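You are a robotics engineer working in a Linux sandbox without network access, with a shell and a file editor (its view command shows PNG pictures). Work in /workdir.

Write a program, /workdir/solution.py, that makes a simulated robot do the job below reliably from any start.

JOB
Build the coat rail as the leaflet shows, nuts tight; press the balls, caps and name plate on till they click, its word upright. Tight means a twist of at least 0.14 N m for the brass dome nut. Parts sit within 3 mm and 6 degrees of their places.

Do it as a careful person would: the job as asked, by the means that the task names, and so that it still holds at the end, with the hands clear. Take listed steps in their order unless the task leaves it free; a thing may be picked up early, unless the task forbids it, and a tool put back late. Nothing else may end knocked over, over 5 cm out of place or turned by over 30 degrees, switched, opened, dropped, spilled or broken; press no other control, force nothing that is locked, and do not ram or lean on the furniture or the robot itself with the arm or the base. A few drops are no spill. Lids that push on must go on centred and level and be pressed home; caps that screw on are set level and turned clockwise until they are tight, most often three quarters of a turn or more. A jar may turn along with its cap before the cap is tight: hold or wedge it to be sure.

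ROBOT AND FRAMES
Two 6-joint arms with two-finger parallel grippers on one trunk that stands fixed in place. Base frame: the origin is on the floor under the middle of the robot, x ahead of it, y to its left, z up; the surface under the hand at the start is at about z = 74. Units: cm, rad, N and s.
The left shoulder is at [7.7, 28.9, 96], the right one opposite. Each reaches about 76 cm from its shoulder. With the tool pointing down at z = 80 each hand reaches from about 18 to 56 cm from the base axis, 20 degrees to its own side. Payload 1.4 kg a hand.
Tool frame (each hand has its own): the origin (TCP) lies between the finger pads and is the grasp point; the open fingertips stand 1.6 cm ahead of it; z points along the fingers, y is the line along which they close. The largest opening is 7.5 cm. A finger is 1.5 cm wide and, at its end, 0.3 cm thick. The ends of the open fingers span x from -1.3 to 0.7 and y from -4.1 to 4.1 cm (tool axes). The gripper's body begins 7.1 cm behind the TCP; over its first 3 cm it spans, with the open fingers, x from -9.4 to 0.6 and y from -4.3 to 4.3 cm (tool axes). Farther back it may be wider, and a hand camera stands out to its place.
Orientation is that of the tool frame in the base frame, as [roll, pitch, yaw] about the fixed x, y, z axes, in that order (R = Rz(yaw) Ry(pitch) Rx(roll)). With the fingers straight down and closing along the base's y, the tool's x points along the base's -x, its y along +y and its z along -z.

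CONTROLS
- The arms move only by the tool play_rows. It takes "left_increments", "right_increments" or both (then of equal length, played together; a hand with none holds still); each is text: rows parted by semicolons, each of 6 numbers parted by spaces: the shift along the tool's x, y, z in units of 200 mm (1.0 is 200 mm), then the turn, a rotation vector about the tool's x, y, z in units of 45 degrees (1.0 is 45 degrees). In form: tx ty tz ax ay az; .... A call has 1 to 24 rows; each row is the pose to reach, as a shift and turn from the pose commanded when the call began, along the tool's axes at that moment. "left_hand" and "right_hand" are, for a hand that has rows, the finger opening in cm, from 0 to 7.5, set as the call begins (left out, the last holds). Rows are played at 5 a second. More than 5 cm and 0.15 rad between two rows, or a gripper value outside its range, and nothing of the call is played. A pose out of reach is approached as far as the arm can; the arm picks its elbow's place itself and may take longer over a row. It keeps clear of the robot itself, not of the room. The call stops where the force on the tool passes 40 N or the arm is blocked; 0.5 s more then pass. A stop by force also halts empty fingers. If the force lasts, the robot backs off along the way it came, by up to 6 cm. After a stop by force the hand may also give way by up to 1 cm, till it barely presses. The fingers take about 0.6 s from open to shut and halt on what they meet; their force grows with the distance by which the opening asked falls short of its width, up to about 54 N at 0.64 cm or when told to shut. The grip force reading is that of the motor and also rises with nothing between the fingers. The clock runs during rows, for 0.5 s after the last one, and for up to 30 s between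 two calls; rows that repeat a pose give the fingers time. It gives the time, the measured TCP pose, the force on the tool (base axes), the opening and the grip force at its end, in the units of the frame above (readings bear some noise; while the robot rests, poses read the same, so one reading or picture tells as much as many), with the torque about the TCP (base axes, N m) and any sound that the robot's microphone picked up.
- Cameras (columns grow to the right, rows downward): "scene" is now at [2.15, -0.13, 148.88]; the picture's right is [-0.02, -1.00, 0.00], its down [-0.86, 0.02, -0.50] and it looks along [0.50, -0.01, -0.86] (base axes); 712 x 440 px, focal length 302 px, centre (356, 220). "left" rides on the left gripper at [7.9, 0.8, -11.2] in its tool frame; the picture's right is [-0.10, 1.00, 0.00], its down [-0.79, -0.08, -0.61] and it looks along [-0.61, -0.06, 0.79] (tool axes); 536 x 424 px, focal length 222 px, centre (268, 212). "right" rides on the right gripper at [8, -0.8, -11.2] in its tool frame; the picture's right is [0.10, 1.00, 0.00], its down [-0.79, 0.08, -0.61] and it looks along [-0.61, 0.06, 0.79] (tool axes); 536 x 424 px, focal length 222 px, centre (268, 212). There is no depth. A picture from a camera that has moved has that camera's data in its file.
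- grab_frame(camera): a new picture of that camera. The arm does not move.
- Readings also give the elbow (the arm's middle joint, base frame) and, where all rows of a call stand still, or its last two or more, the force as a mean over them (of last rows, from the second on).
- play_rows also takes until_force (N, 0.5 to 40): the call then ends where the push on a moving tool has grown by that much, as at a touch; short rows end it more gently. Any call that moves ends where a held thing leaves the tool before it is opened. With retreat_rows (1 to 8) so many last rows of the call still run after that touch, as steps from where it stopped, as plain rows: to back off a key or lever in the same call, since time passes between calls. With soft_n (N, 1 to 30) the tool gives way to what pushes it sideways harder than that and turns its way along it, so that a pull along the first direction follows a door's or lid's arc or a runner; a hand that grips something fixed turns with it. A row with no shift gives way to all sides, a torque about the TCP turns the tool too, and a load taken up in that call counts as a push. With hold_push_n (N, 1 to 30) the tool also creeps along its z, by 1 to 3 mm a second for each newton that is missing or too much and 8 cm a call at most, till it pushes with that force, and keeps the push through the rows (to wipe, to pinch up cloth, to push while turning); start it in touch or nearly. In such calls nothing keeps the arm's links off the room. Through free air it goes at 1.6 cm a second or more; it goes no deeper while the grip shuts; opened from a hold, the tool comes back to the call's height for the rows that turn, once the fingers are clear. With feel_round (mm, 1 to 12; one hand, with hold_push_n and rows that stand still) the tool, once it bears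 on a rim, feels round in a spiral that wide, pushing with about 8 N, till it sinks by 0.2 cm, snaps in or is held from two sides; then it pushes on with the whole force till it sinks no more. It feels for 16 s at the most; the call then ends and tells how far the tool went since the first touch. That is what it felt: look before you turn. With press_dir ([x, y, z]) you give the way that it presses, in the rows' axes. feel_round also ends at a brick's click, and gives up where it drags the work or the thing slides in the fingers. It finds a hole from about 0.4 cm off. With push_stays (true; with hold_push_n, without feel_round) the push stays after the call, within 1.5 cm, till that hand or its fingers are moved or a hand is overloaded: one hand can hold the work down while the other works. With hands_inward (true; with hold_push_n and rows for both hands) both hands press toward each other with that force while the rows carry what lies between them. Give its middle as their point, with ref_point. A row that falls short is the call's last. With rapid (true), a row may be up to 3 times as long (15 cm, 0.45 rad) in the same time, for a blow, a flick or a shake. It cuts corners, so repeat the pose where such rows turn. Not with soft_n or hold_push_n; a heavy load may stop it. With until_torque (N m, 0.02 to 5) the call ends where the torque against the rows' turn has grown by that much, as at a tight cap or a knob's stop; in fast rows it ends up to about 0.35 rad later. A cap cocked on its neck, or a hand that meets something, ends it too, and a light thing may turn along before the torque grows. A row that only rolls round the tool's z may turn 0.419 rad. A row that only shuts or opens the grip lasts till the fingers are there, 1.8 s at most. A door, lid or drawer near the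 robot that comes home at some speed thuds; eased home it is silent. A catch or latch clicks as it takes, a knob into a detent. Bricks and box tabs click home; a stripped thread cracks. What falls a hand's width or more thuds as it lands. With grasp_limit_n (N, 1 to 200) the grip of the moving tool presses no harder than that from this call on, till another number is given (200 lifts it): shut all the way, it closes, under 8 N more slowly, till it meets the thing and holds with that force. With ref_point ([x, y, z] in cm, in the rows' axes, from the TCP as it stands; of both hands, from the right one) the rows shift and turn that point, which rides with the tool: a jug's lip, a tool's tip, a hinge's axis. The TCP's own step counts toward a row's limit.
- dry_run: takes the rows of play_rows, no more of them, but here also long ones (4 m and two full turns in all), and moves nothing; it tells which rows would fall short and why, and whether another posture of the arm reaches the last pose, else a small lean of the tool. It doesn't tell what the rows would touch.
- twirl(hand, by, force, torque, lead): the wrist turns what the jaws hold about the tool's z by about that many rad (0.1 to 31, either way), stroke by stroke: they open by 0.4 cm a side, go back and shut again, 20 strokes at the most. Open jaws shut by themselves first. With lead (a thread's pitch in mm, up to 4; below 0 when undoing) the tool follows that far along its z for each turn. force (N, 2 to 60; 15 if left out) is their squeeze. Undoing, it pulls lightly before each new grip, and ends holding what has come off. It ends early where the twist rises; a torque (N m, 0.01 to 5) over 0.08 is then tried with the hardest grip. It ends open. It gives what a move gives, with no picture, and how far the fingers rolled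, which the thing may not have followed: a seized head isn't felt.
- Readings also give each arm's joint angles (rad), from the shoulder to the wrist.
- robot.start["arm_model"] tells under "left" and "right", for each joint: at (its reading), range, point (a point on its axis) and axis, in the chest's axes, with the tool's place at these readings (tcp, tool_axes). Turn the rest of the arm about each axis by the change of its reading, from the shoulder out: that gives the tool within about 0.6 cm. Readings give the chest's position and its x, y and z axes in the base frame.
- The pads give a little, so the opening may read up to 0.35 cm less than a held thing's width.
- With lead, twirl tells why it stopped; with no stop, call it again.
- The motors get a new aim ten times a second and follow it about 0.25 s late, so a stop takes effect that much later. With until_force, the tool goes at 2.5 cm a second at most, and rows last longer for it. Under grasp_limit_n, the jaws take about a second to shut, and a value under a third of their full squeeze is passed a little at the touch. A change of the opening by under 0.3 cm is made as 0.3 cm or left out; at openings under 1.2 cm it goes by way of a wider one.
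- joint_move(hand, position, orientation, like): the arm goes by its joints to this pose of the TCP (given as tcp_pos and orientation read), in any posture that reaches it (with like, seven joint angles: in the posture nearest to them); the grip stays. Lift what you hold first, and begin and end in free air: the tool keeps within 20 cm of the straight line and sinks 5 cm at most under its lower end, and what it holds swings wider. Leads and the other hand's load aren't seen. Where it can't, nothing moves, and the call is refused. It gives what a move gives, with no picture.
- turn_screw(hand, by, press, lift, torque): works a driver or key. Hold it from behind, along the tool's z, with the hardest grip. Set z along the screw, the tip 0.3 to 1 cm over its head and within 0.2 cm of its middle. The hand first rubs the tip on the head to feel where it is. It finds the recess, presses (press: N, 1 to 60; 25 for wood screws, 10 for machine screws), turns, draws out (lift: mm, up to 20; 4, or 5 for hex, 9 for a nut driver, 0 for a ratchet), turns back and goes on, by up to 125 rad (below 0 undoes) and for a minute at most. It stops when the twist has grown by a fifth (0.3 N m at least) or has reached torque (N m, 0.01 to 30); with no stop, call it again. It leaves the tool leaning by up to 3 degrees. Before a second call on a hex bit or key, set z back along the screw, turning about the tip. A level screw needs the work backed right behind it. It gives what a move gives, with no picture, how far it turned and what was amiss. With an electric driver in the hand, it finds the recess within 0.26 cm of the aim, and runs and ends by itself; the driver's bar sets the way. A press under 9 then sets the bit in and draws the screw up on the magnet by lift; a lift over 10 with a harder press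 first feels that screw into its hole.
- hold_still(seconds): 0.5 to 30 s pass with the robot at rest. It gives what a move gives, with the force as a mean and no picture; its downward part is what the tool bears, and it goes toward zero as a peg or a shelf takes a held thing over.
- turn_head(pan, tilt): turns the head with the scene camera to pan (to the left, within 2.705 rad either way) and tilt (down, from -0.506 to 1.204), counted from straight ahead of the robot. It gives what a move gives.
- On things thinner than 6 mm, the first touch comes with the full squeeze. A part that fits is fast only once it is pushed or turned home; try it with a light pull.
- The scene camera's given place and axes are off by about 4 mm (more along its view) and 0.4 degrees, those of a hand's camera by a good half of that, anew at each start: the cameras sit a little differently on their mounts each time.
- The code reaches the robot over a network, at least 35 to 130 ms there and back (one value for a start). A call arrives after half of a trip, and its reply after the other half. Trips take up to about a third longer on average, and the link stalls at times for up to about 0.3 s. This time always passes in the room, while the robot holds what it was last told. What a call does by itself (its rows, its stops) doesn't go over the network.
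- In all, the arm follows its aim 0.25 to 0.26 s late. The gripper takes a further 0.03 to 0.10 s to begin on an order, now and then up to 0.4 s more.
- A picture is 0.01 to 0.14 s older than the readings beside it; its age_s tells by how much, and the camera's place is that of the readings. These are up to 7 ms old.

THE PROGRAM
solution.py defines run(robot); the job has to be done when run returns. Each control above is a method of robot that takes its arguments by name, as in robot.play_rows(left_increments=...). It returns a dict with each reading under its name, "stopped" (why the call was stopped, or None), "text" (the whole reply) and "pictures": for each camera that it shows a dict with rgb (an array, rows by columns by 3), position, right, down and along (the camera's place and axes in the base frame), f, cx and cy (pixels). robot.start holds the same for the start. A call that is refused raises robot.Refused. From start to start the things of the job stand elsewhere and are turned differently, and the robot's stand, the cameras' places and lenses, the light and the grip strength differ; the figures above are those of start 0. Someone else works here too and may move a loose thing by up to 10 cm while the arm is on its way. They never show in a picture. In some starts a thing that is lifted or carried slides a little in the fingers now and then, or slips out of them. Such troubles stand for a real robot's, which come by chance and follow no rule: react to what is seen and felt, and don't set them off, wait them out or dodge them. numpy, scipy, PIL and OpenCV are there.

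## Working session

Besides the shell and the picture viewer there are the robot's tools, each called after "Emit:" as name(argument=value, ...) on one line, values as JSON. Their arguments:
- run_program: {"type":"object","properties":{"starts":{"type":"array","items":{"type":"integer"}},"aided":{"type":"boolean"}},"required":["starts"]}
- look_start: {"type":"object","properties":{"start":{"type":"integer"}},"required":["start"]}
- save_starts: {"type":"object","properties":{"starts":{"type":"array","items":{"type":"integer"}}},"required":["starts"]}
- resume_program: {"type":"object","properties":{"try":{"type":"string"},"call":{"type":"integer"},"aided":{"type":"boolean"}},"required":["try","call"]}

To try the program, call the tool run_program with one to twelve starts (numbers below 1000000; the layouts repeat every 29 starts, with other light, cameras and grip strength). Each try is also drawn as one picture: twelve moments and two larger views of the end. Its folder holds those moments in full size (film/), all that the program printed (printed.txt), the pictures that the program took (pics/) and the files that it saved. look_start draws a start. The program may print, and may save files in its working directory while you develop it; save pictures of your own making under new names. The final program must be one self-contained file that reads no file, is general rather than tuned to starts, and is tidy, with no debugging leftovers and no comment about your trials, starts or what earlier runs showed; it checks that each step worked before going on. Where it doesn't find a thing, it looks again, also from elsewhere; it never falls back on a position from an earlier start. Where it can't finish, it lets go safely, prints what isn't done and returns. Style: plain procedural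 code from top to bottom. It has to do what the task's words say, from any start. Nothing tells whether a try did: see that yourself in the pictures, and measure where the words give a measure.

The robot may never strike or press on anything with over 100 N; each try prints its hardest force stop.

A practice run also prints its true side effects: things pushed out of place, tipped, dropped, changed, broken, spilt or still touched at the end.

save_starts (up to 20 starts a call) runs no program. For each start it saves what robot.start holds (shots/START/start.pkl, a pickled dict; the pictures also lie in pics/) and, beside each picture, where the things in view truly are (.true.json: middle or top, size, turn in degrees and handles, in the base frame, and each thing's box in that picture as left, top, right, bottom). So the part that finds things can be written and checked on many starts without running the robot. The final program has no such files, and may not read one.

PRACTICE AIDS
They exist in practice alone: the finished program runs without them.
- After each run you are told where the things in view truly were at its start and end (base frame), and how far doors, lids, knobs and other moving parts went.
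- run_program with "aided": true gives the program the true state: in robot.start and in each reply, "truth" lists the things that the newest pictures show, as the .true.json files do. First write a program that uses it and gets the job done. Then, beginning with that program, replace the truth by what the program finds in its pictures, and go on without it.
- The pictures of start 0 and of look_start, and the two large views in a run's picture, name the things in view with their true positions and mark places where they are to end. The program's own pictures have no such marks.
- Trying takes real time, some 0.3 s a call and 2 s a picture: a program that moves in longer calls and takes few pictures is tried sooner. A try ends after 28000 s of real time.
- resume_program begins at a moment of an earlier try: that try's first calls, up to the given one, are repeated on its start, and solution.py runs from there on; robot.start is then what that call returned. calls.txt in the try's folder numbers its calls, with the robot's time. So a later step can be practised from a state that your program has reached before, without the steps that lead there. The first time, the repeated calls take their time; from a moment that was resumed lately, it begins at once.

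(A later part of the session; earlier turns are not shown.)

```bash
cd /workdir; cat runs/008*/log.txt
```

```text
[5 9] bench [53.326 11.11  75.9  ]
[65 81] bundle 312 19 [78  6 62 11 50 47 19 69 13 47 27 11 32 27 39 23 29 55 29 57 36 55 58 40 65 62 41 39 25] 0.301 [-0.001  0.005 -0.006  0.032 -0.013  0.008  0.425  0.337 -0.602 -0.108 -0.229  0.381 -0.002  0.     0.001] [ 0.    -0.002 -0.    -0.066 -0.013 -0.041 -1.726  0.365 -0.31   0.059 -0.068 -0.159 -0.001  0.003  0.002] [ 0.144 -0.078 -0.355 -0.01   0.008  0.003]
[65 81] True
[65 81] CHECKPOINT calibrated call 65 cpu 7 real 81
[65 81] END cpu 7 real 81
[5 8] bench [54.769 13.536 75.9  ]
[65 84] bundle 346 0 [62 14 76 32 49 69 21 67 30 35 34 13 38 31 32  7 21 23  0 46 51 34 71 48 60 59 50 40 24] 0.280 [ 0.001  0.004 -0.008  0.029 -0.012  0.024 -0.404  0.136 -0.768  0.156 -0.113 -0.299 -0.001 -0.001 -0.   ] [-0.001  0.004 -0.001  0.025 -0.012 -0.049 -0.108  0.291 -0.625  0.105 -0.02   0.122 -0.     0.001  0.   ] [ 0.058 -0.047 -0.381 -0.003  0.009 -0.   ]
[65 84] True
[65 84] CHECKPOINT calibrated call 65 cpu 8 real 85
[65 84] END cpu 8 real 85
[2 3]    >> play_rows {} ['the right forearm leant on something, up to 38 N', 'hardest press of base, trunk or arm so far: 36 N', 'stops so far: 1', 'stopped in row 11 (right hand): the arm was blocked (forearm on something outside); the commanded pose is now the measured one']
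[3 6]    >> turn_head {'pan': 0.25, 'tilt': 1.0} ['the right forearm leant on something, up to 8 N', 'hardest press of base, trunk or arm so far: 36 N', 'stops so far: 1']
[4 7]    >> hold_still {'seconds': 0.5} ['the right forearm leant on something, up to 8 N', 'hardest press of base, trunk or arm so far: 36 N', 'stops so far: 1']
[5 7] bench [40.628 22.983 75.9  ]
[6 7]    >> play_rows {} ['the right forearm leant on something, up to 9 N', 'hardest press of base, trunk or arm so far: 36 N', 'stops so far: 1']
[8 11]    >> play_rows {} ['the right forearm leant on something, up to 8 N', 'hardest press of base, trunk or arm so far: 36 N', 'stops so far: 1']
[10 13]    >> play_rows {} ['the right forearm leant on something, up to 9 N', 'hardest press of base, trunk or arm so far: 36 N', 'stops so far: 1']
[12 16]    >> play_rows {} ['the right forearm leant on something, up to 8 N', 'hardest press of base, trunk or arm so far: 36 N', 'stops so far: 1']
[14 17]    >> play_rows {} ['the right forearm leant on something, up to 9 N', 'hardest press of base, trunk or arm so far: 36 N', 'stops so far: 1']
[16 19]    >> play_rows {} ["left hand out of reach, approached as far as the arm can: row 10 (row 10: the arm would meet the robot's body; short by 0.3 cm and 0.017 rad)", 'the right forearm leant on something, up to 9 N', 'hardest press of base, trunk or arm so far: 36 N', 'stops so far: 1']
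[18 22]    >> play_rows {} ['the right forearm leant on something, up to 8 N', 'hardest press of base, trunk or arm so far: 36 N', 'stops so far: 1']
[20 25]    >> play_rows {} ['the right forearm leant on something, up to 9 N', 'hardest press of base, trunk or arm so far: 36 N', 'stops so far: 1']
[22 27]    >> play_rows {} ['the right forearm leant on something, up to 9 N', 'hardest press of base, trunk or arm so far: 36 N', 'stops so far: 1']
[24 29]    >> play_rows {} ['the right forearm leant on something, up to 9 N', 'hardest press of base, trunk or arm so far: 36 N', 'stops so far: 1']
[26 31]    >> play_rows {} ['the right forearm leant on something, up to 9 N', 'hardest press of base, trunk or arm so far: 36 N', 'stops so far: 1']
[28 32]    >> play_rows {} ['the right forearm leant on something, up to 8 N', 'hardest press of base, trunk or arm so far: 36 N', 'stops so far: 1']
[30 35]    >> play_rows {} ['the right forearm leant on something, up to 8 N', 'hardest press of base, trunk or arm so far: 36 N', 'stops so far: 1']
[32 37]    >> play_rows {} ['the right forearm leant on something, up to 9 N', 'hardest press of base, trunk or arm so far: 36 N', 'stops so far: 1']
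[34 38]    >> play_rows {} ['the right forearm leant on something, up to 9 N', 'hardest press of base, trunk or arm so far: 36 N', 'stops so far: 1']
[35 44]    >> play_rows {} ['the right forearm leant on something, up to 9 N', 'hardest press of base, trunk or arm so far: 36 N', 'stops so far: 1']
[36 45]    >> play_rows {} ['the right forearm leant on something, up to 7 N', 'hardest press of base, trunk or arm so far: 36 N', 'stops so far: 1']
[37 50]    >> play_rows {} ['hardest press of base, trunk or arm so far: 36 N', 'stops so far: 1']
[39 52]    >> play_rows {} ['hardest press of base, trunk or arm so far: 36 N', 'stops so far: 1']
[41 54]    >> play_rows {} ['hardest press of base, trunk or arm so far: 36 N', 'stops so far: 1']
[43 56]    >> play_rows {} ['hardest press of base, trunk or arm so far: 36 N', 'stops so far: 1']
[45 58]    >> play_rows {} ['hardest press of base, trunk or arm so far: 36 N', 'stops so far: 1']
[47 60]    >> play_rows {} ['hardest press of base, trunk or arm so far: 36 N', 'stops so far: 1']
[49 61]    >> play_rows {} ['hardest press of base, trunk or arm so far: 36 N', 'stops so far: 1']
[51 63]    >> play_rows {} ['hardest press of base, trunk or arm so far: 36 N', 'stops so far: 1']
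[53 65]    >> play_rows {} ['hardest press of base, trunk or arm so far: 36 N', 'stops so far: 1']
[55 67]    >> play_rows {} ['hardest press of base, trunk or arm so far: 36 N', 'stops so far: 1']
[57 69]    >> play_rows {} ['hardest press of base, trunk or arm so far: 36 N', 'stops so far: 1']
[59 70]    >> play_rows {} ['hardest press of base, trunk or arm so far: 36 N', 'stops so far: 1']
[61 72]    >> play_rows {} ['hardest press of base, trunk or arm so far: 36 N', 'stops so far: 1']
[63 74]    >> play_rows {} ['hardest press of base, trunk or arm so far: 36 N', 'stops so far: 1']
[65 76]    >> play_rows {} ['the right forearm leant on something, up to 36 N', 'hardest press of base, trunk or arm so far: 36 N', 'stops so far: 2', 'stopped in row 15 (right hand): the arm was blocked (forearm on something outside); the commanded pose is now the measured one']
[65 80] bundle 360 35 [46 20 78 22 18 62 18 55 15 50 25 17 31 22 38 32 38 48 34 71 76 85 86 60 37 82 72 49 34] 0.276 [-0.001 -0.    -0.01   0.001 -0.007 -0.033 -0.117  0.015  0.118 -0.204 -0.131  0.181 -0.005  0.002  0.001] [-0.005 -0.003  0.001  0.017 -0.03   0.025  0.689 -0.356 -0.028 -0.181  0.108  0.338  0.001 -0.001 -0.001] [-0.064  0.038  0.326  0.005  0.003  0.002]
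[65 80] True
[65 80] CHECKPOINT calibrated call 65 cpu 7 real 88
[65 80] END cpu 7 real 88
[5 8] bench [60.995  6.805 75.9  ]
[65 82] bundle 334 5 [75 31 35 20 47 81 26 55 25 38 48  9 37 15 29  4 27 31 13 58 53 49 81 73 76 64 60 54 12] 0.280 [ 0.001  0.007 -0.002 -0.005 -0.006  0.034 -0.093 -0.193 -0.339 -0.002 -0.181  0.204 -0.003 -0.003 -0.002] [-0.005 -0.001  0.004  0.009 -0.011 -0.072  0.353  0.264 -0.718 -0.186  0.123  0.273 -0.004  0.002  0.001] [-0.028 -0.008 -0.157  0.007  0.012  0.002]
[65 82] True
[65 82] CHECKPOINT calibrated call 65 cpu 8 real 84
[65 82] END cpu 8 real 84
```

```bash
cd /workdir; ls dev; wc -l dev/*.py; cat dev/m1_base.py
```

```text
build.sh
crops.py
d_head.py
e1.py
e2.py
e3.py
fit.py
k0.py
lib.py
m1_base.py
m2_vision.py
m3_calib.py
m4_scene.py
ortho.py
pba.py
sfm.py
t1.py
   22 dev/crops.py
   87 dev/d_head.py
   39 dev/e1.py
   57 dev/e2.py
   49 dev/e3.py
   30 dev/fit.py
   37 dev/k0.py
  591 dev/lib.py
  274 dev/m1_base.py
   62 dev/m2_vision.py
  142 dev/m3_calib.py
   26 dev/m4_scene.py
   37 dev/ortho.py
   69 dev/pba.py
   79 dev/sfm.py
   16 dev/t1.py
 1617 total
"""Builds the coat rail: back plates, hooks, nuts, balls, caps and name plate.

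The arms' readings are off by millimetres and degrees, so the program first
calibrates both arms from their own cameras.  Every part is then found with
the head camera, measured with a hand camera just before it is taken, turned
upright on the table where need be, fitted by feel and checked by sight.
Lengths are in cm, angles in rad, forces in N.
"""
from types import SimpleNamespace

import cv2
import numpy as np
from scipy import sparse
from scipy.optimize import least_squares, minimize
from scipy.spatial.transform import Rotation

cv2.setNumThreads(1)

# Everything that the program knows about the robot and the table.
W = SimpleNamespace()

TABLE = 74.0
UP = np.array([0.0, 0.0, 1.0])
SIDE = {"left": 1, "right": -1}


class Trouble(Exception):
    """A step did not work."""


# ---------------------------------------------------------------- geometry

def rot(axis, angle):
    """Rotation matrices about a coordinate axis."""
    angle = np.asarray(angle, float)
    i, j = (axis + 1) % 3, (axis + 2) % 3
    m = np.zeros(angle.shape + (3, 3))
    m[..., axis, axis] = 1
    m[..., i, i] = m[..., j, j] = np.cos(angle)
    m[..., j, i] = np.sin(angle)
    m[..., i, j] = -m[..., j, i]
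    return m


def turn(vector):
    return Rotation.from_rotvec(vector).as_matrix()


def turn_of(matrix):
    return Rotation.from_matrix(matrix).as_rotvec()


def pose(position=(0, 0, 0), axes=np.eye(3)):
    """4 x 4 poses from positions and axes (either may be a stack)."""
    position, axes = np.asarray(position, float), np.asarray(axes, float)
    t = np.zeros(np.broadcast_shapes(position.shape[:-1], axes.shape[:-2]) + (4, 4))
    t[..., :3, :3], t[..., :3, 3], t[..., 3, 3] = axes, position, 1
    return t


def inverse(t):
    axes = np.swapaxes(t[..., :3, :3], -1, -2)
    return pose(-(axes @ t[..., :3, 3:])[..., 0], axes)


def apply(t, points):
    """Points of a pose's own frame, in the outer frame."""
    points = np.asarray(points, float)
    if points.ndim == 1:
        return t[..., :3, :3] @ points + t[..., :3, 3]
    return points @ np.swapaxes(t[..., :3, :3], -1, -2) + t[..., None, :3, 3]


def shifted(t, by):
    """A pose moved along the base axes."""
    return pose(t[..., :3, 3] + by, t[..., :3, :3])


def unit(v):
    return v / (np.linalg.norm(v, axis=-1, keepdims=True) + 1e-12)


def wrap(angle):
    return (angle + np.pi) % (2 * np.pi) - np.pi


def yaw_of(t):
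    return np.arctan2(t[..., 1, 0], t[..., 0, 0])


def pointing(yaw, pitch=0.0, lean=0.0):
    """Tool axes: fingers down, facing yaw, pitched that way and leant sideways."""
    return rot(2, yaw) @ rot(1, -np.asarray(pitch)) @ rot(0, lean) @ np.diag([-1.0, 1, -1])


# -------------------------------------------------------------- kinematics
# Joints: azimuth, shoulder, elbow, wrist pitch, wrist lean, wrist roll.

UPPER_ARM, FOREARM, WRIST, HAND = 26.4, np.array([-6, 0, 24.5]), 7.4, np.array([4.4, 0, 16.63])
LOWEST = np.array([-2.4, -0.7, 0.4, -1.5, -1.2, -2.0])
HIGHEST = np.array([2.4, 1.9, 2.7, 1.5, 1.2, 2.0])
# Where a hand's camera sits in the tool frame, before calibration.
MOUNT = {"left": pose([7.95, 0.78, -11.21], turn([-0.4965, -0.548, 1.6012])),
         "right": pose([7.95, -0.78, -11.21], turn([-0.533, -0.4838, 1.415]))}


def arm_base(hand):
    return np.array([6.0, 30.0 * SIDE[hand], 96.0])


def forward(hand, q):
    axes = rot(2, q[..., 0])
    p = arm_base(hand) + axes @ [2.0, 0, 0]
    for joint, link in ((1, UPPER_ARM * UP), (2, FOREARM), (3, WRIST * UP)):
        axes = axes @ rot(1, q[..., joint])
        p = p + axes @ link
    axes = axes @ rot(0, q[..., 4]) @ rot(2, q[..., 5])
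    return pose(p + axes @ HAND, axes)


def backward(hand, t):
    """Joint angles for tool poses; the elbow reads 0 where they are out of reach."""
    w = apply(t, -HAND) - arm_base(hand)
    azimuth = np.arctan2(w[..., 1], w[..., 0])
    m = rot(2, -azimuth) @ t[..., :3, :3]
    pitch = np.arctan2(m[..., 0, 2], m[..., 2, 2]) % (2 * np.pi)
    x = np.hypot(w[..., 0], w[..., 1]) - 2 - WRIST * np.sin(pitch)
    z = w[..., 2] - WRIST * np.cos(pitch)
    fore = np.linalg.norm(FOREARM)
    cosine = (x * x + z * z - UPPER_ARM ** 2 - fore ** 2) / (2 * UPPER_ARM * fore)
    bend = np.arccos(np.clip(cosine, -1, 1))
    shoulder = np.arctan2(x, z) - np.arctan2(fore * np.sin(bend), UPPER_ARM + fore * np.cos(bend))
    elbow = bend + np.arctan2(-FOREARM[0], FOREARM[2])
    return np.stack([azimuth, shoulder, np.where(cosine < 1, elbow, 0), pitch - shoulder - elbow,
                     -np.arcsin(np.clip(m[..., 1, 2], -1, 1)),
                     np.arctan2(m[..., 1, 0], m[..., 1, 1])], -1)


def sag(q):
    """How far the links hang beyond their motors under their own weight."""
    upper, fore, wrist = np.moveaxis(np.cumsum(q[..., 1:4], -1), -1, 0)
    ahead = (rot(1, wrist) @ rot(0, q[..., 4]))[..., 2]
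    load4 = 0.73 * np.sin(wrist) + 0.71 * ahead[..., 0]
    load3 = load4 + 4.57 * np.sin(fore) - 1.12 * np.cos(fore)
    load = np.stack([0 * upper, load3 + 7.75 * np.sin(upper), load3, load4,
                     -0.71 * ahead[..., 1] * np.cos(wrist), 0 * upper], -1)
    return np.radians(load * [0, 0.04, 0.06, 0.36, 0.7, 0]
                      + np.tanh(20 * load) * [0, 0.18, 0.08, 0.105, 0.055, 0])


def true_pose(hand, q, errors=None):
    """The tool's true pose at these motor angles.

    An arm's errors are 6 joint offsets, the shift of its base, and the shift
    and turn of its camera."""
    errors = W.errors[hand] if errors is None else errors
    return shifted(forward(hand, q + errors[:6] + sag(q)), errors[6:9])


def mount(hand, errors=None):
    errors = W.errors[hand] if errors is None else errors
    return shifted(MOUNT[hand] @ pose(axes=turn(errors[12:15])), errors[9:12])


def motors_for(hand, t):
    q = backward(hand, shifted(t, -W.errors[hand][6:9])) - W.errors[hand][:6]
    return q - sag(q)


def joint_room(q):
    """The least distance of the joints from their ends; below 0 is out of reach."""
    return np.minimum(q - LOWEST, HIGHEST - q).min(-1)


def read_pose(hand):
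    axes = Rotation.from_euler("xyz", W.reply[hand + "_orientation"]).as_matrix()
    return pose(W.reply[hand + "_tcp_pos"], axes)


def motors(hand):
    return backward(hand, read_pose(hand))


def tool(hand):
    return true_pose(hand, motors(hand))


def force(hand):
    return np.array(W.reply[hand + "_contact_force"], float)


def gap(hand):
    return W.reply[hand + "_finger_gap"]


# ------------------------------------------------------------------ motion

def steps_between(poses):
    """Shift and turn from each pose of a path to the next."""
    shift = np.linalg.norm(np.diff(poses[:, :3, 3], axis=0), axis=1)
    return shift, Rotation.from_matrix((inverse(poses[:-1]) @ poses[1:])[:, :3, :3]).magnitude()


def line(start, end, step=1.0, swing=0.1):
    """Poses on the straight way from one to the other, without the first."""
    shift, spin = end[:3, 3] - start[:3, 3], turn_of(end[:3, :3] @ start[:3, :3].T)
    n = int(max(np.linalg.norm(shift) / step, np.linalg.norm(spin) / swing) + 0.999) or 1
    part = np.arange(1, n + 1)[:, None] / n
    return pose(start[:3, 3] + part * shift, turn(part * spin) @ start[:3, :3])


def play(hand, path, opening=None, free=True, **options):
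    """Plays true tool poses as rows.  Returns whether all of them were played.

    W.aim holds the pose that the motors were last told.  After a move through
    free air it is drawn toward the reading, so that repeating a pose closes in
    on it."""
    rows = forward(hand, motors_for(hand, np.asarray(path)))
    shift, spin = steps_between(np.concatenate([W.aim[hand][None], rows]))
    if shift.max() > 4.8 or spin.max() > 0.145:
        ends = zip([W.aim[hand]] + list(rows), rows)
        rows = np.concatenate([line(a, b, 4.8, 0.145) for a, b in ends])
    if opening is not None:
        options[hand + "_hand"] = float(np.clip(opening, 0, 7.5))
    for first in range(0, len(rows), 24):
        batch = rows[first:first + 24]
        local = inverse(W.aim[hand]) @ batch
        numbers = np.c_[local[:, :3, 3] / 20, turn_of(local[:, :3, :3]) / (np.pi / 4)]
        options[hand + "_increments"] = ";".join(" ".join("%.5f" % x for x in row) for row in numbers)
        W.reply = W.robot.play_rows(**options)
        options.pop(hand + "_hand", None)
        if W.reply["stopped"] or "out of reach" in W.reply["text"]:
            W.aim[hand] = read_pose(hand)
            return False
        W.aim[hand] = batch[-1]
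    if free:
        reading = read_pose(hand)
        spin = turn_of(reading[:3, :3] @ W.aim[hand][:3, :3].T)
        W.aim[hand] = pose((W.aim[hand][:3, 3] + reading[:3, 3]) / 2, turn(spin / 2) @ W.aim[hand][:3, :3])
    return True


def aimed(hand):
    """The true pose that the hand was last sent to."""
    return true_pose(hand, backward(hand, W.aim[hand]))


def settle(hand, target, within=0.06, point=(0, 0, 0), tries=6):
    """Repeats a pose in free air till a point of the tool rests that near its place."""
    for _ in range(tries):
        if np.linalg.norm((apply(tool(hand), point) - apply(target, point)) * [1, 1, 0.6]) < within:
            break
        play(hand, [target])


def swing(hand, q0, q1, step=4.0):
    """True poses along a straight way in the joints, no lower than its ends."""
    fine = true_pose(hand, np.linspace(q0, q1, 40))
    shift, spin = steps_between(fine)
    n = int(39 * max(shift.max() / step, spin.max() / 0.135)) + 1
    path = true_pose(hand, np.linspace(q0, q1, n + 1))
    path[:, 2, 3] = np.maximum(path[:, 2, 3], min(path[0, 2, 3], path[-1, 2, 3]))
    return path[1:]


def parking(hand):
    yaw = 1.5 * SIDE[hand]
    return pose(arm_base(hand) + rot(2, yaw) @ [24, 0, 3], pointing(yaw, 0.15))


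def begin(robot):
    W.robot, W.reply = robot, robot.start
    W.errors = {hand: np.zeros(15) for hand in SIDE}
    W.aim = {hand: read_pose(hand) for hand in SIDE}
```

```bash
cd /workdir; cat dev/m2_vision.py dev/m3_calib.py dev/m4_scene.py dev/d_head.py dev/e3.py dev/build.sh
```

```text
# ---------------------------------------------------------------- pictures

GRIPPER_OUTLINE = np.array([[90, 424], [78, 285], [190, 166], [350, 166], [480, 295], [460, 424]])


def grab(camera):
    """A new picture with its camera's true pose."""
    picture = W.robot.grab_frame(camera=camera)["pictures"][camera]
    view = SimpleNamespace(camera=camera, rgb=picture["rgb"], f=picture["f"],
                           centre=np.array([picture["cx"], picture["cy"]]) - 0.5)
    if camera == "scene":
        axes = Rotation.from_matrix(np.c_[picture["right"], picture["down"], picture["along"]])
        view.given = pose(picture["position"], axes.as_matrix())
        view.pose = pose(view.given[:3, 3] + W.head_error[:3], turn(W.head_error[3:]) @ view.given[:3, :3])
    else:
        view.q, view.gap = motors(camera), gap(camera)
        view.tool = true_pose(camera, view.q)
        view.pose = view.tool @ mount(camera)
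    return view


def project(view, points):
    """Pixel places of points; those behind the camera land far outside."""
    local = (np.asarray(points, float) - view.pose[:3, 3]) @ view.pose[:3, :3]
    depth = local[..., 2:]
    return np.where(depth > 1, local[..., :2] / np.maximum(depth, 1) * view.f + view.centre, -999.0)


def rays(view, pixels):
    flat = (np.asarray(pixels, float) - view.centre) / view.f
    return unit(flat @ view.pose[:3, :2].T + view.pose[:3, 2])


def at_height(view, pixels, z):
    """Where the rays of these pixels meet a level plane."""
    ray, origin = rays(view, pixels), view.pose[:3, 3]
    return origin + ray * ((z - origin[2]) / np.minimum(ray[..., 2], -1e-3))[..., None]


def sample(image, pixels, method=cv2.INTER_LINEAR):
    """The image's values at these pixel places, 0 outside it."""
    pixels = np.asarray(pixels, np.float32)
    grid = pixels.reshape(-1, pixels.shape[-2], 2)
    values = cv2.remap(image, grid, None, method)
    return values.reshape(pixels.shape[:-1] + image.shape[2:])


def level_grid(frame, half_x, half_y, step):
    """Points of a frame's xy plane, with x along the rows and y along the columns."""
    x, y = np.meshgrid(np.arange(-half_x, half_x + step / 2, step),
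                       np.arange(-half_y, half_y + step / 2, step), indexing="ij")
    return frame[:3, 3] + x[..., None] * frame[:3, 0] + y[..., None] * frame[:3, 1]


def unhidden(view):
    """Mask of the pixels that the hand's own gripper cannot cover."""
    mask = np.ones(view.rgb.shape[:2], np.uint8)
    if view.camera != "scene":
        cv2.fillPoly(mask, [GRIPPER_OUTLINE], 0)
    return mask


# ------------------------------------------------------------- calibration

def table_features(view, sift):
    """Features of a picture, found where it is redrawn as if seen from above."""
    origin = view.pose[:3, 3]
    if view.camera == "scene":
        grid = level_grid(pose([W.bench[0], W.bench[1] - 8, TABLE + 1]), 25, 42, 0.1)
    else:
        ahead = unit(view.pose[:3, 2] * [1, 1, 0])
        grid = level_grid(pose(np.r_[origin[:2] + 8 * ahead[:2], TABLE + 1]), 26, 26, 0.1)
    pixels = project(view, grid)
    flat = sample(cv2.cvtColor(view.rgb, cv2.COLOR_RGB2GRAY), pixels, cv2.INTER_CUBIC)
    steep = np.linalg.norm((grid - origin)[..., :2], axis=-1) < 1.9 * (origin[2] - TABLE)
    mask = cv2.erode(sample(unhidden(view), pixels, cv2.INTER_NEAREST) * steep, np.ones((9, 9), np.uint8))
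    found = {k.pt: k for k in sift.detect(flat, mask) if 2.2 < k.size < 20}
    found = sorted(found.values(), key=lambda k: -k.response)[:600]
    if len(found) < 10:
        return None
    for k in found:
        k.angle = 0
    found, marks = sift.compute(flat, found)
    places = grid[0, 0] + np.array([(k.pt[1], k.pt[0], 0) for k in found]) * 0.1
    return SimpleNamespace(places=places, flat=(project(view, places) - view.centre) / view.f,
                           marks=np.sqrt(marks / (marks.sum(1, keepdims=True) + 1)))


def feature_tracks(features):
    """Groups of (picture, feature) that show one and the same spot."""
    parent = {}

    def root(key):
        while parent.setdefault(key, key) != key:
            key = parent[key]
        return key

    for i, a in enumerate(features):
        for j, b in enumerate(features[:i]):
            if a is None or b is None:
                continue
            likeness = a.marks @ b.marks.T
            for axis in (0, 1):
                likeness *= np.abs(a.places[:, None, axis] - b.places[:, axis]) < 5
            mine, theirs = np.arange(len(likeness)), likeness.argmax(1)
            best = likeness[mine, theirs]
            good = (likeness.argmax(0)[theirs] == mine) & (best > 0.9)
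            likeness[mine, theirs] = 0
            good &= 1 - best < 0.6 * (1 - likeness.max(1))
            if good.sum() < 12:
                continue
            mine, theirs = mine[good], theirs[good]
            _, fits = cv2.findEssentialMat(a.flat[mine], b.flat[theirs], np.eye(3), cv2.USAC_FAST, 0.99, 0.004, 200)
            if fits is not None and fits.sum() >= 10:
                for m, t in zip(mine[fits[:, 0] > 0], theirs[fits[:, 0] > 0]):
                    parent[root((i, m))] = root((j, t))
    groups = {}
    for key in list(parent):
        groups.setdefault(root(key), []).append(key)
    return [g for g in groups.values() if 3 <= len(g) == len({i for i, _ in g})]


def camera_poses(views, x):
    """The cameras' poses for the unknowns x: both arms' errors, then six for each picture."""
    own = x[30:].reshape(-1, 6)
    poses = np.zeros((len(views), 4, 4))
    for hand, errors in zip(SIDE, x[:30].reshape(2, 15)):
        mine = [i for i, v in enumerate(views) if v.camera == hand]
        q = np.array([views[i].q for i in mine]) + own[mine]
        poses[mine] = true_pose(hand, q, errors) @ mount(hand, errors)
    poses[0] = pose(views[0].given[:3, 3] + own[0, :3], turn(own[0, 3:]) @ views[0].given[:3, :3])
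    return poses


def pose_slopes(views, x):
    """How every camera shifts and turns with each unknown."""
    poses, n = camera_poses(views, x), len(views)
    slopes = np.zeros((n, 6, len(x)))
    for j in range(36):
        which = np.full(n, j) if j < 30 else np.arange(j, len(x), 6)
        nudged = x.copy()
        nudged[which] += 1e-5
        moved = camera_poses(views, nudged)
        spin = turn_of(moved[:, :3, :3] @ np.swapaxes(poses[:, :3, :3], 1, 2))
        slopes[np.arange(n), :, which] = np.c_[moved[:, :3, 3] - poses[:, :3, 3], spin] / 1e-5
    return poses, slopes.reshape(6 * n, -1)


def adjust_bundle(views):
    """Finds the errors of the arms and the head from pictures of the table.

    The first picture is the head's.  Returns whether both hands' pictures agree well."""
    sift = cv2.SIFT_create(contrastThreshold=0.008, edgeThreshold=8)
    features = [table_features(view, sift) for view in views]
    tracks = feature_tracks(features)
    if len(tracks) < 60:
        return False
    shot = np.array([i for track in tracks for i, _ in track])
    spot = np.array([k for k, track in enumerate(tracks) for _ in track])
    seen = np.array([features[i].flat[m] for track in tracks for i, m in track])
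    points = np.array([np.mean([features[i].places[m] for i, m in track], 0) for track in tracks])
    bare = bare_table(views[0], points)
    focal = np.array([v.f for v in views])[shot, None]
    n = 6 * len(views)
    arm = [0.01, 0.01, 0.01, 0.06, 0.06, 0.06] + [1.2] * 3 + [0.22] * 3 + [0.003] * 3
    play_in_gears = [0.0012, 0.0006, 0.0006, 0.0009, 0.001, 0.001]
    stiffness = np.array(arm * 2 + [0.4] * 3 + [0.007] * 3 + play_in_gears * (len(views) - 1)) ** -2.0
    x = np.r_[W.errors["left"], W.errors["right"], W.head_error, np.zeros(n - 6)]
    rows = np.repeat(np.arange(2 * len(shot)), 9)
    columns = np.repeat(np.c_[shot[:, None] * 6 + np.arange(6), n + spot[:, None] * 3 + np.arange(3)], 2, 0)
    for step in range(24):
        poses, slopes = pose_slopes(views, x)
        reach = points[spot] - poses[shot, :3, 3]
        local = np.einsum("nji,nj->ni", poses[shot, :3, :3], reach)
        flat = local[:, :2] / local[:, 2:]
        miss = (flat - seen) * focal
        size = np.linalg.norm(miss, axis=1)
        weight = (1 + (size / max(0.4, 20 * 0.6 ** step)) ** 2) ** -0.5 / 0.3
        by_point = np.concatenate([np.broadcast_to(np.eye(2), (len(shot), 2, 2)), -flat[..., None]], 2)
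        by_point = (by_point * (focal / local[:, 2:])[..., None]) @ np.swapaxes(poses[shot, :3, :3], 1, 2)
        blocks = np.concatenate([-by_point, np.cross(by_point, reach[:, None]), by_point], 2)
        jacobian = sparse.csr_matrix(((blocks * weight[:, None, None]).ravel(), (rows, columns.ravel())))
        # Spots of the bare table are held to its plane, the others only loosely.
        off = points * UP - TABLE * UP
        hold = np.full(points.shape, 1e-2)
        hold[:, 2] = np.where(bare, 1 / (0.1 ** 2 + 4 * off[:, 2] ** 2), 0.05)
        normal = (jacobian.T @ jacobian + sparse.diags(np.r_[np.zeros(n), hold.ravel()])).tocsr()
        pull = jacobian.T @ (miss * weight[:, None]).ravel() + np.r_[np.zeros(n), (hold * off).ravel()]
        cross, inner = normal[:n, n:], normal[n:, n:].tobsr((3, 3))
        inner.data = np.linalg.inv(inner.data)
        reduced = (normal[:n, :n] - cross @ inner @ cross.T).toarray()
        change = -np.linalg.solve(slopes.T @ reduced @ slopes + np.diag(stiffness),
                                  slopes.T @ (pull[:n] - cross @ (inner @ pull[n:])) + stiffness * x)
        x = x + change
        points = points - (inner @ (pull[n:] + cross.T @ (slopes @ change))).reshape(-1, 3)
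    W.errors = dict(zip(SIDE, x[:30].reshape(2, 15)))
    W.head_error = x[30:36]
    for view, t in zip(views, camera_poses(views, x)):
        view.pose = t
    counts = np.bincount(shot[size < 1], minlength=len(views))
    note("bundle", len(tracks), bare.sum(), counts, np.median(size), x[:15], x[15:30], x[30:36])
    return all(sum(c >= 15 for v, c in zip(views, counts) if v.camera == hand) >= 9 for hand in SIDE)


# ------------------------------------------------- the table from the head

def table_colour(view):
    """The picture's colour of the grey table top."""
    ground = TABLE * UP + np.r_[at_height(view, view.centre * [1, 0.5], TABLE)[:2], 0]
    centre = [48, 10, TABLE] if view.camera == "scene" else ground
    pixels = project(view, level_grid(pose(centre), 20, 45, 0.7))
    seen = sample(unhidden(view), pixels, cv2.INTER_NEAREST) > 0
    rgb = sample(view.rgb, pixels)[seen].astype(float)
    top = rgb.max(1)
    return np.median(rgb[(top - rgb.min(1) < 0.22 * top) & (top > 65) & (top < 175)], 0)


def balanced(view):
    """The picture with the table's grey as 1."""
    return (view.rgb / table_colour(view)).astype(np.float32)


def bare_table(view, points):
    """Whether the head's picture shows nothing but table about these points."""
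    rgb = balanced(view)
    bare = (np.ptp(rgb, axis=2) < 0.14) & (np.abs(rgb.mean(2) - 1) < 0.3)
    bare = cv2.erode(bare.astype(np.uint8), np.ones((13, 13), np.uint8))
    return sample(bare, project(view, points), cv2.INTER_NEAREST) > 0


import pickle, time, os, sys, traceback
np.set_printoptions(precision=3, suppress=True, linewidth=200)
D = SimpleNamespace(calls=0, log=None, views=[], t0=time.time())


def note(*a):
    if D.log is None:
        D.log = open("log.txt", "a") if "/runs/" in os.getcwd() else sys.stdout
    clock = W.reply["clock"] if hasattr(W, "reply") else 0
    print("[%d %.0f]" % (D.calls, clock), *[("%.3f" % x if isinstance(x, float) else x) for x in a], file=D.log, flush=True)


class _Proxy:
    def __init__(self, robot):
        self._r, self.start, self.Refused = robot, robot.start, robot.Refused

    def __getattr__(self, name):
        f = getattr(self._r, name)

        def call(**k):
            r = f(**k)
            D.calls += 1
            ex = [l for l in r["text"].split("\n") if not l.startswith(("clock", "left_", "right_", "chest", "head pan", "left joints allow", "right joints allow", "taken"))]
            if ex and name != "grab_frame":
                note("   >>", name, {a: b for a, b in k.items() if "increments" not in a}, ex)
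            if r.get("truth"):
                D.truth = r["truth"]
            return r
        return call


_grab = grab


def grab(camera):
    v = _grab(camera)
    v.n = len(D.views)
    v.tag = getattr(D, "tag", "")
    v.truth = getattr(D, "truth", None)
    D.views.append({k: x for k, x in vars(v).items() if k != "rgb"})
    return v


def checkpoint(name):
    os.makedirs("ck", exist_ok=True)
    state = {k: x for k, x in vars(W).items() if k not in ("robot", "reply")}
    state["reply"] = {k: x for k, x in W.reply.items() if k != "pictures"}
    pickle.dump(state, open("ck/%d.pkl" % D.calls, "wb"))
    note("CHECKPOINT", name, "call", D.calls, "cpu %.0f real %.0f" % (time.process_time(), time.time() - D.t0))


def restore(robot, run, call):
    vars(W).update(pickle.load(open("/workdir/runs/%s/ck/%d.pkl" % (run, call), "rb")))
    W.robot = robot
    D.calls = call


def harness(robot, main):
    try:
        main(_Proxy(robot))
    except Exception:
        note(traceback.format_exc())
        print("CRASH", traceback.format_exc()[-300:])
    finally:
        pickle.dump(D.views, open("views.pkl", "wb"))
        note("END cpu %.0f real %.0f" % (time.process_time(), time.time() - D.t0))


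def load_views(run, which=None):
    import glob
    meta = pickle.load(open("/workdir/runs/%s/views.pkl" % run, "rb"))
    files = [f for f in sorted(glob.glob("/workdir/runs/%s/pics/*.png" % run), key=lambda f: int(os.path.basename(f).split("_")[0])) if not os.path.basename(f).startswith("000")]
    files = files[len(files) - len(meta):]
    out = []
    for i, (m, f) in enumerate(zip(meta, files)):
        if which is None or i in which:
            v = SimpleNamespace(**m)
            v.rgb, v.file = cv2.imread(f)[:, :, ::-1].copy(), f
            out.append(v)
    return out


def load_state(run, call=None):
    calls = sorted(int(f[:-4]) for f in os.listdir("/workdir/runs/%s/ck" % run))
    vars(W).update(pickle.load(open("/workdir/runs/%s/ck/%d.pkl" % (run, calls[0] if call is None else calls[call] if call < 0 else call), "rb")))


def calibration_tour(hand, rng):
    looks = []
    spots = [(-12, 8), (-12, -6), (-3, 12), (-3, 0), (-4, -12)] if hand == "left" else [(-12, -8), (-4, -14), (-8, -22), (-3, -34), (-10, -12)]
    for k, roll in enumerate(np.linspace(-1.7, 1.7, 14)):
        spot = np.r_[W.bench[:2] + spots[k % 5], TABLE + 1]
        n = 400
        facing = np.arctan2(*(spot - arm_base(hand))[1::-1])
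        axes = pointing(facing, rng.uniform(-0.3, 0.7, n), rng.uniform(-0.35, 0.35, n)) @ rot(2, roll)
        camera = pose(axes=axes) @ MOUNT[hand]
        ray = unit(camera[:, :3, 2] - 0.5 * camera[:, :3, 1])
        t = pose(spot + rng.normal(size=(n, 3)) * [3, 3, 0] - ray * rng.uniform(21, 30, (n, 1)) - camera[:, :3, 3], axes)
        q = motors_for(hand, t)
        ok = (joint_room(q) > 0.08) & (t[:, 2, 3] > 85) & (t[:, 0, 3] < W.bench[0] + 1) & (ray[:, 2] < -0.8)
        if ok.any():
            looks.append(q[ok.argmax()])
    return looks


def main(robot):
    begin(robot)
    W.head_error = np.zeros(6)
    for hand in SIDE:
        play(hand, swing(hand, motors(hand), motors_for(hand, parking(hand))))
    W.reply = robot.turn_head(pan=0.25, tilt=1.0)
    robot.hold_still(seconds=0.5)
    views = [grab("scene")]
    g = level_grid(pose([38, 15, 75.9]), 20, 30, 0.25)
    im = sample(balanced(views[0]), project(views[0], g))
    red = (im[..., 0] > 2.3 * im[..., 1]) & (im[..., 0] > 1)
    n, lab, st, ce = cv2.connectedComponentsWithStats(red.astype("u1"))
    W.bench = g[lab == 1 + st[1:, 4].argmax()].mean(0) + [13, -3, 0]
    note("bench", W.bench)
    rng = np.random.default_rng(0)
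    for hand in SIDE:
        for q in calibration_tour(hand, rng):
            path = swing(hand, motors(hand), q)
            play(hand, np.r_[path, path[-1:]])
            views.append(grab(hand))
        play(hand, swing(hand, motors(hand), motors_for(hand, parking(hand))))
    note(adjust_bundle(views))
    for v in views:
        D.views[v.n]["pose"] = v.pose
    checkpoint("calibrated")


def run(robot):
    harness(robot, main)
#!/bin/bash
# build.sh main.py : dev build with harness
cd /workdir/dev; cat m[0-9]*.py d_head.py $1 > /workdir/solution.py; cat m[0-9]*.py d_head.py > lib.py
```

View /workdir/start0/pics/000_scene.png

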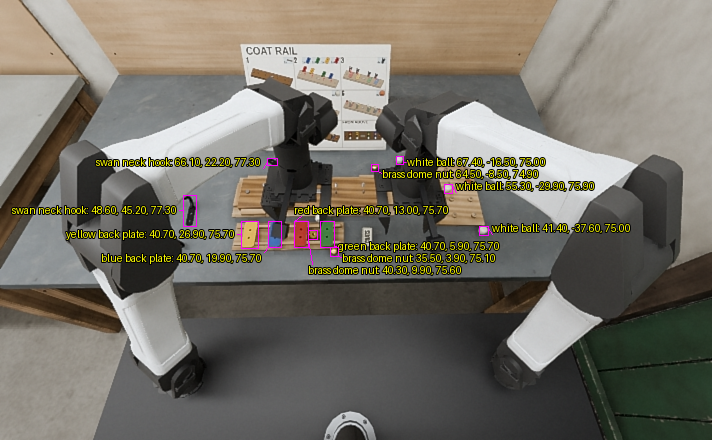

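```bash
cd /workdir; cat tile.py truths.py; ls runs; ls runs/008_start2 runs/008_start2/pics | head -60; python3 truths.py | head -40 | cut -c1-260
```

```text
import sys, cv2, numpy as np
# usage: tile.py out scale cols files...
out=sys.argv[1]; sc=float(sys.argv[2]); cols=int(sys.argv[3]); ims=[]
for f in sys.argv[4:]:
    crop=None; rot=False
    if f.endswith('@r'): f=f[:-2]; rot=True
    if ':' in f: f,c=f.split(':'); crop=[int(x) for x in c.split(',')]
    im=cv2.imread(f)
    if crop: im=im[crop[1]:crop[3],crop[0]:crop[2]]
    if rot: im=im[::-1,::-1]
    im=cv2.resize(im,None,fx=sc,fy=sc,interpolation=cv2.INTER_CUBIC if sc>1 else cv2.INTER_AREA)
    cv2.putText(im,f.split('/')[-1][:-4],(4,14),0,.5,(0,255,255),1)
    ims.append(im)
H=max(i.shape[0] for i in ims); W=max(i.shape[1] for i in ims)
rows=(len(ims)+cols-1)//cols
M=np.zeros((rows*H,cols*W,3),np.uint8)
for k,i in enumerate(ims): M[k//cols*H:k//cols*H+i.shape[0],k%cols*W:k%cols*W+i.shape[1]]=i
cv2.imwrite(out,M)
import json
def things(s):
    out=[]
    for c in ['scene','left','right']:
        for t in json.load(open(f'/workdir/shots/{s}/pics/000_{c}.true.json'))['things']:
            if not any(o['name']==t['name'] and o['centre']==t['centre'] for o in out): out.append(t)
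    return out
if __name__=='__main__':
    names=set()
    for s in list(range(32))+[58]:
        T=things(s)
        print('==',s)
        for n in sorted(set(t['name'] for t in T)):
            names.add(n)
            if 'plate' in n and 'back' in n and 'red' not in n: continue
            print('  ',n[-5:],' '.join(f"({t['centre'][0]:.0f},{t['centre'][1]:.0f},{t['centre'][2]:.1f}"+(f" y{t['yaw']:.0f}" if 'hook' in n or 'plate' in n else '')+(f" T{t['tilt']}" if t['tilt'] else '')+")" for t in T if t['name']==n))
    print(names)
002_start1
004_start0
005_start0
005_start29
005_start58
005_start87
006_start0
006_start29
006_start58
006_start87
007_start0
008_start0
008_start10
008_start2
008_start9
runs/008_start2:
calls.txt
ck
film
film.png
log.txt
pics
printed.txt
solution.py
views.pkl

runs/008_start2/pics:
000_left.json
000_left.png
000_right.json
000_right.png
000_scene.json
000_scene.png
006_scene.json
006_scene.png
008_left.json
008_left.png
011_left.json
011_left.png
013_left.json
013_left.png
015_left.json
015_left.png
018_left.json
018_left.png
020_left.json
020_left.png
023_left.json
023_left.png
025_left.json
025_left.png
027_left.json
027_left.png
030_left.json
030_left.png
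032_left.json
032_left.png
034_left.json
034_left.png
037_left.json
037_left.png
039_left.json
039_left.png
046_right.json
046_right.png
048_right.json
048_right.png
051_right.json
051_right.png
053_right.json
053_right.png
055_right.json
055_right.png
058_right.json
058_right.png
== 0
   e nut (36,4,75.1 T20) (38,-24,74.9) (64,-8,74.9) (40,10,75.6 T147)
   plate (41,13,75.7 y-90)
    hook (49,45,77.3 y95) (66,22,77.3 y-37) (48,52,77.3 y115) (38,47,77.3 y-8)
    ball (55,-30,75.9) (41,-38,75.0) (46,8,75.1 T90) (67,-16,75.0)
== 1
   e nut (46,12,74.9) (30,-9,74.9) (40,-5,74.9) (43,7,74.9)
   plate (37,14,75.7 y-93)
    hook (34,42,77.3 y47) (39,63,77.3 y2) (37,51,77.3 y-136) (57,52,77.3 y-177)
    ball (52,-29,75.0) (57,-5,75.0) (41,-27,75.0) (70,-11,75.0)
== 2
   e nut (34,-11,74.9) (26,1,74.9) (53,-6,75.7)
   r cap (50,-13,76.3)
   plate (28,27,75.7 y-91)
    hook (64,69,77.3 y-170) (44,61,77.3 y-21) (29,49,77.3 y-85) (55,67,77.3 y-78)
    ball (27,-4,75.0) (31,5,75.1 T145) (45,-7,76.0 T100) (21,-3,75.0)
== 3
   e nut (36,-23,74.9) (45,-2,75.7) (31,5,74.9) (31,0,74.9)
   r cap (47,-14,76.3)
   plate (34,26,75.7 y-92)
    hook (35,58,77.3 y-82) (32,50,77.3 y-58) (59,58,77.3 y3)
    ball (27,-5,75.0) (51,-22,75.0) (59,25,75.0) (59,10,75.0)
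== 4
   e nut (31,24,74.9) (35,11,74.9) (43,-18,74.9) (64,9,74.9)
   plate (38,29,75.7 y-90)
    hook (36,55,77.3 y-6) (51,59,77.3 y-28) (58,71,77.3 y165) (44,73,77.3 y-71)
    ball (66,4,75.0) (44,13,75.0) (65,-16,75.0) (51,-21,75.0)
== 5
   e nut (27,-28,74.9) (20,-11,74.9) (39,-16,76.1 T30) (28,0,74.8 T180)
   plate (29,16,75.7 y-87)
    hook (48,46,77.3 y71) (55,23,77.3 y40) (60,45,77.3 y-93) (31,43,77.3 y10)
    ball (19,6,75.0) (26,-21,75.0) (32,-10,75.0) (28,-10,75.0)
== 6
   e nut (30,-1,74.9) (53,-17,74.9) (29,18,75.1 T20) (32,3,74.9)
   plate (30,30,75.7 y-87)
    hook (38,63,77.3 y147) (29,59,77.3 y-93) (30,53,77.3 y83) (62,76,77.3 y-113)
    ball (31,-16,75.0) (62,-14,75.2 T41) (40,28,75.0) (63,-6,75.0)
== 7
   e nut (58,5,74.9) (44,-23,74.9) (54,-16,75.7) (29,15,75.4)
   r cap (46,-15,76.3) (51,-4,76.3)
```

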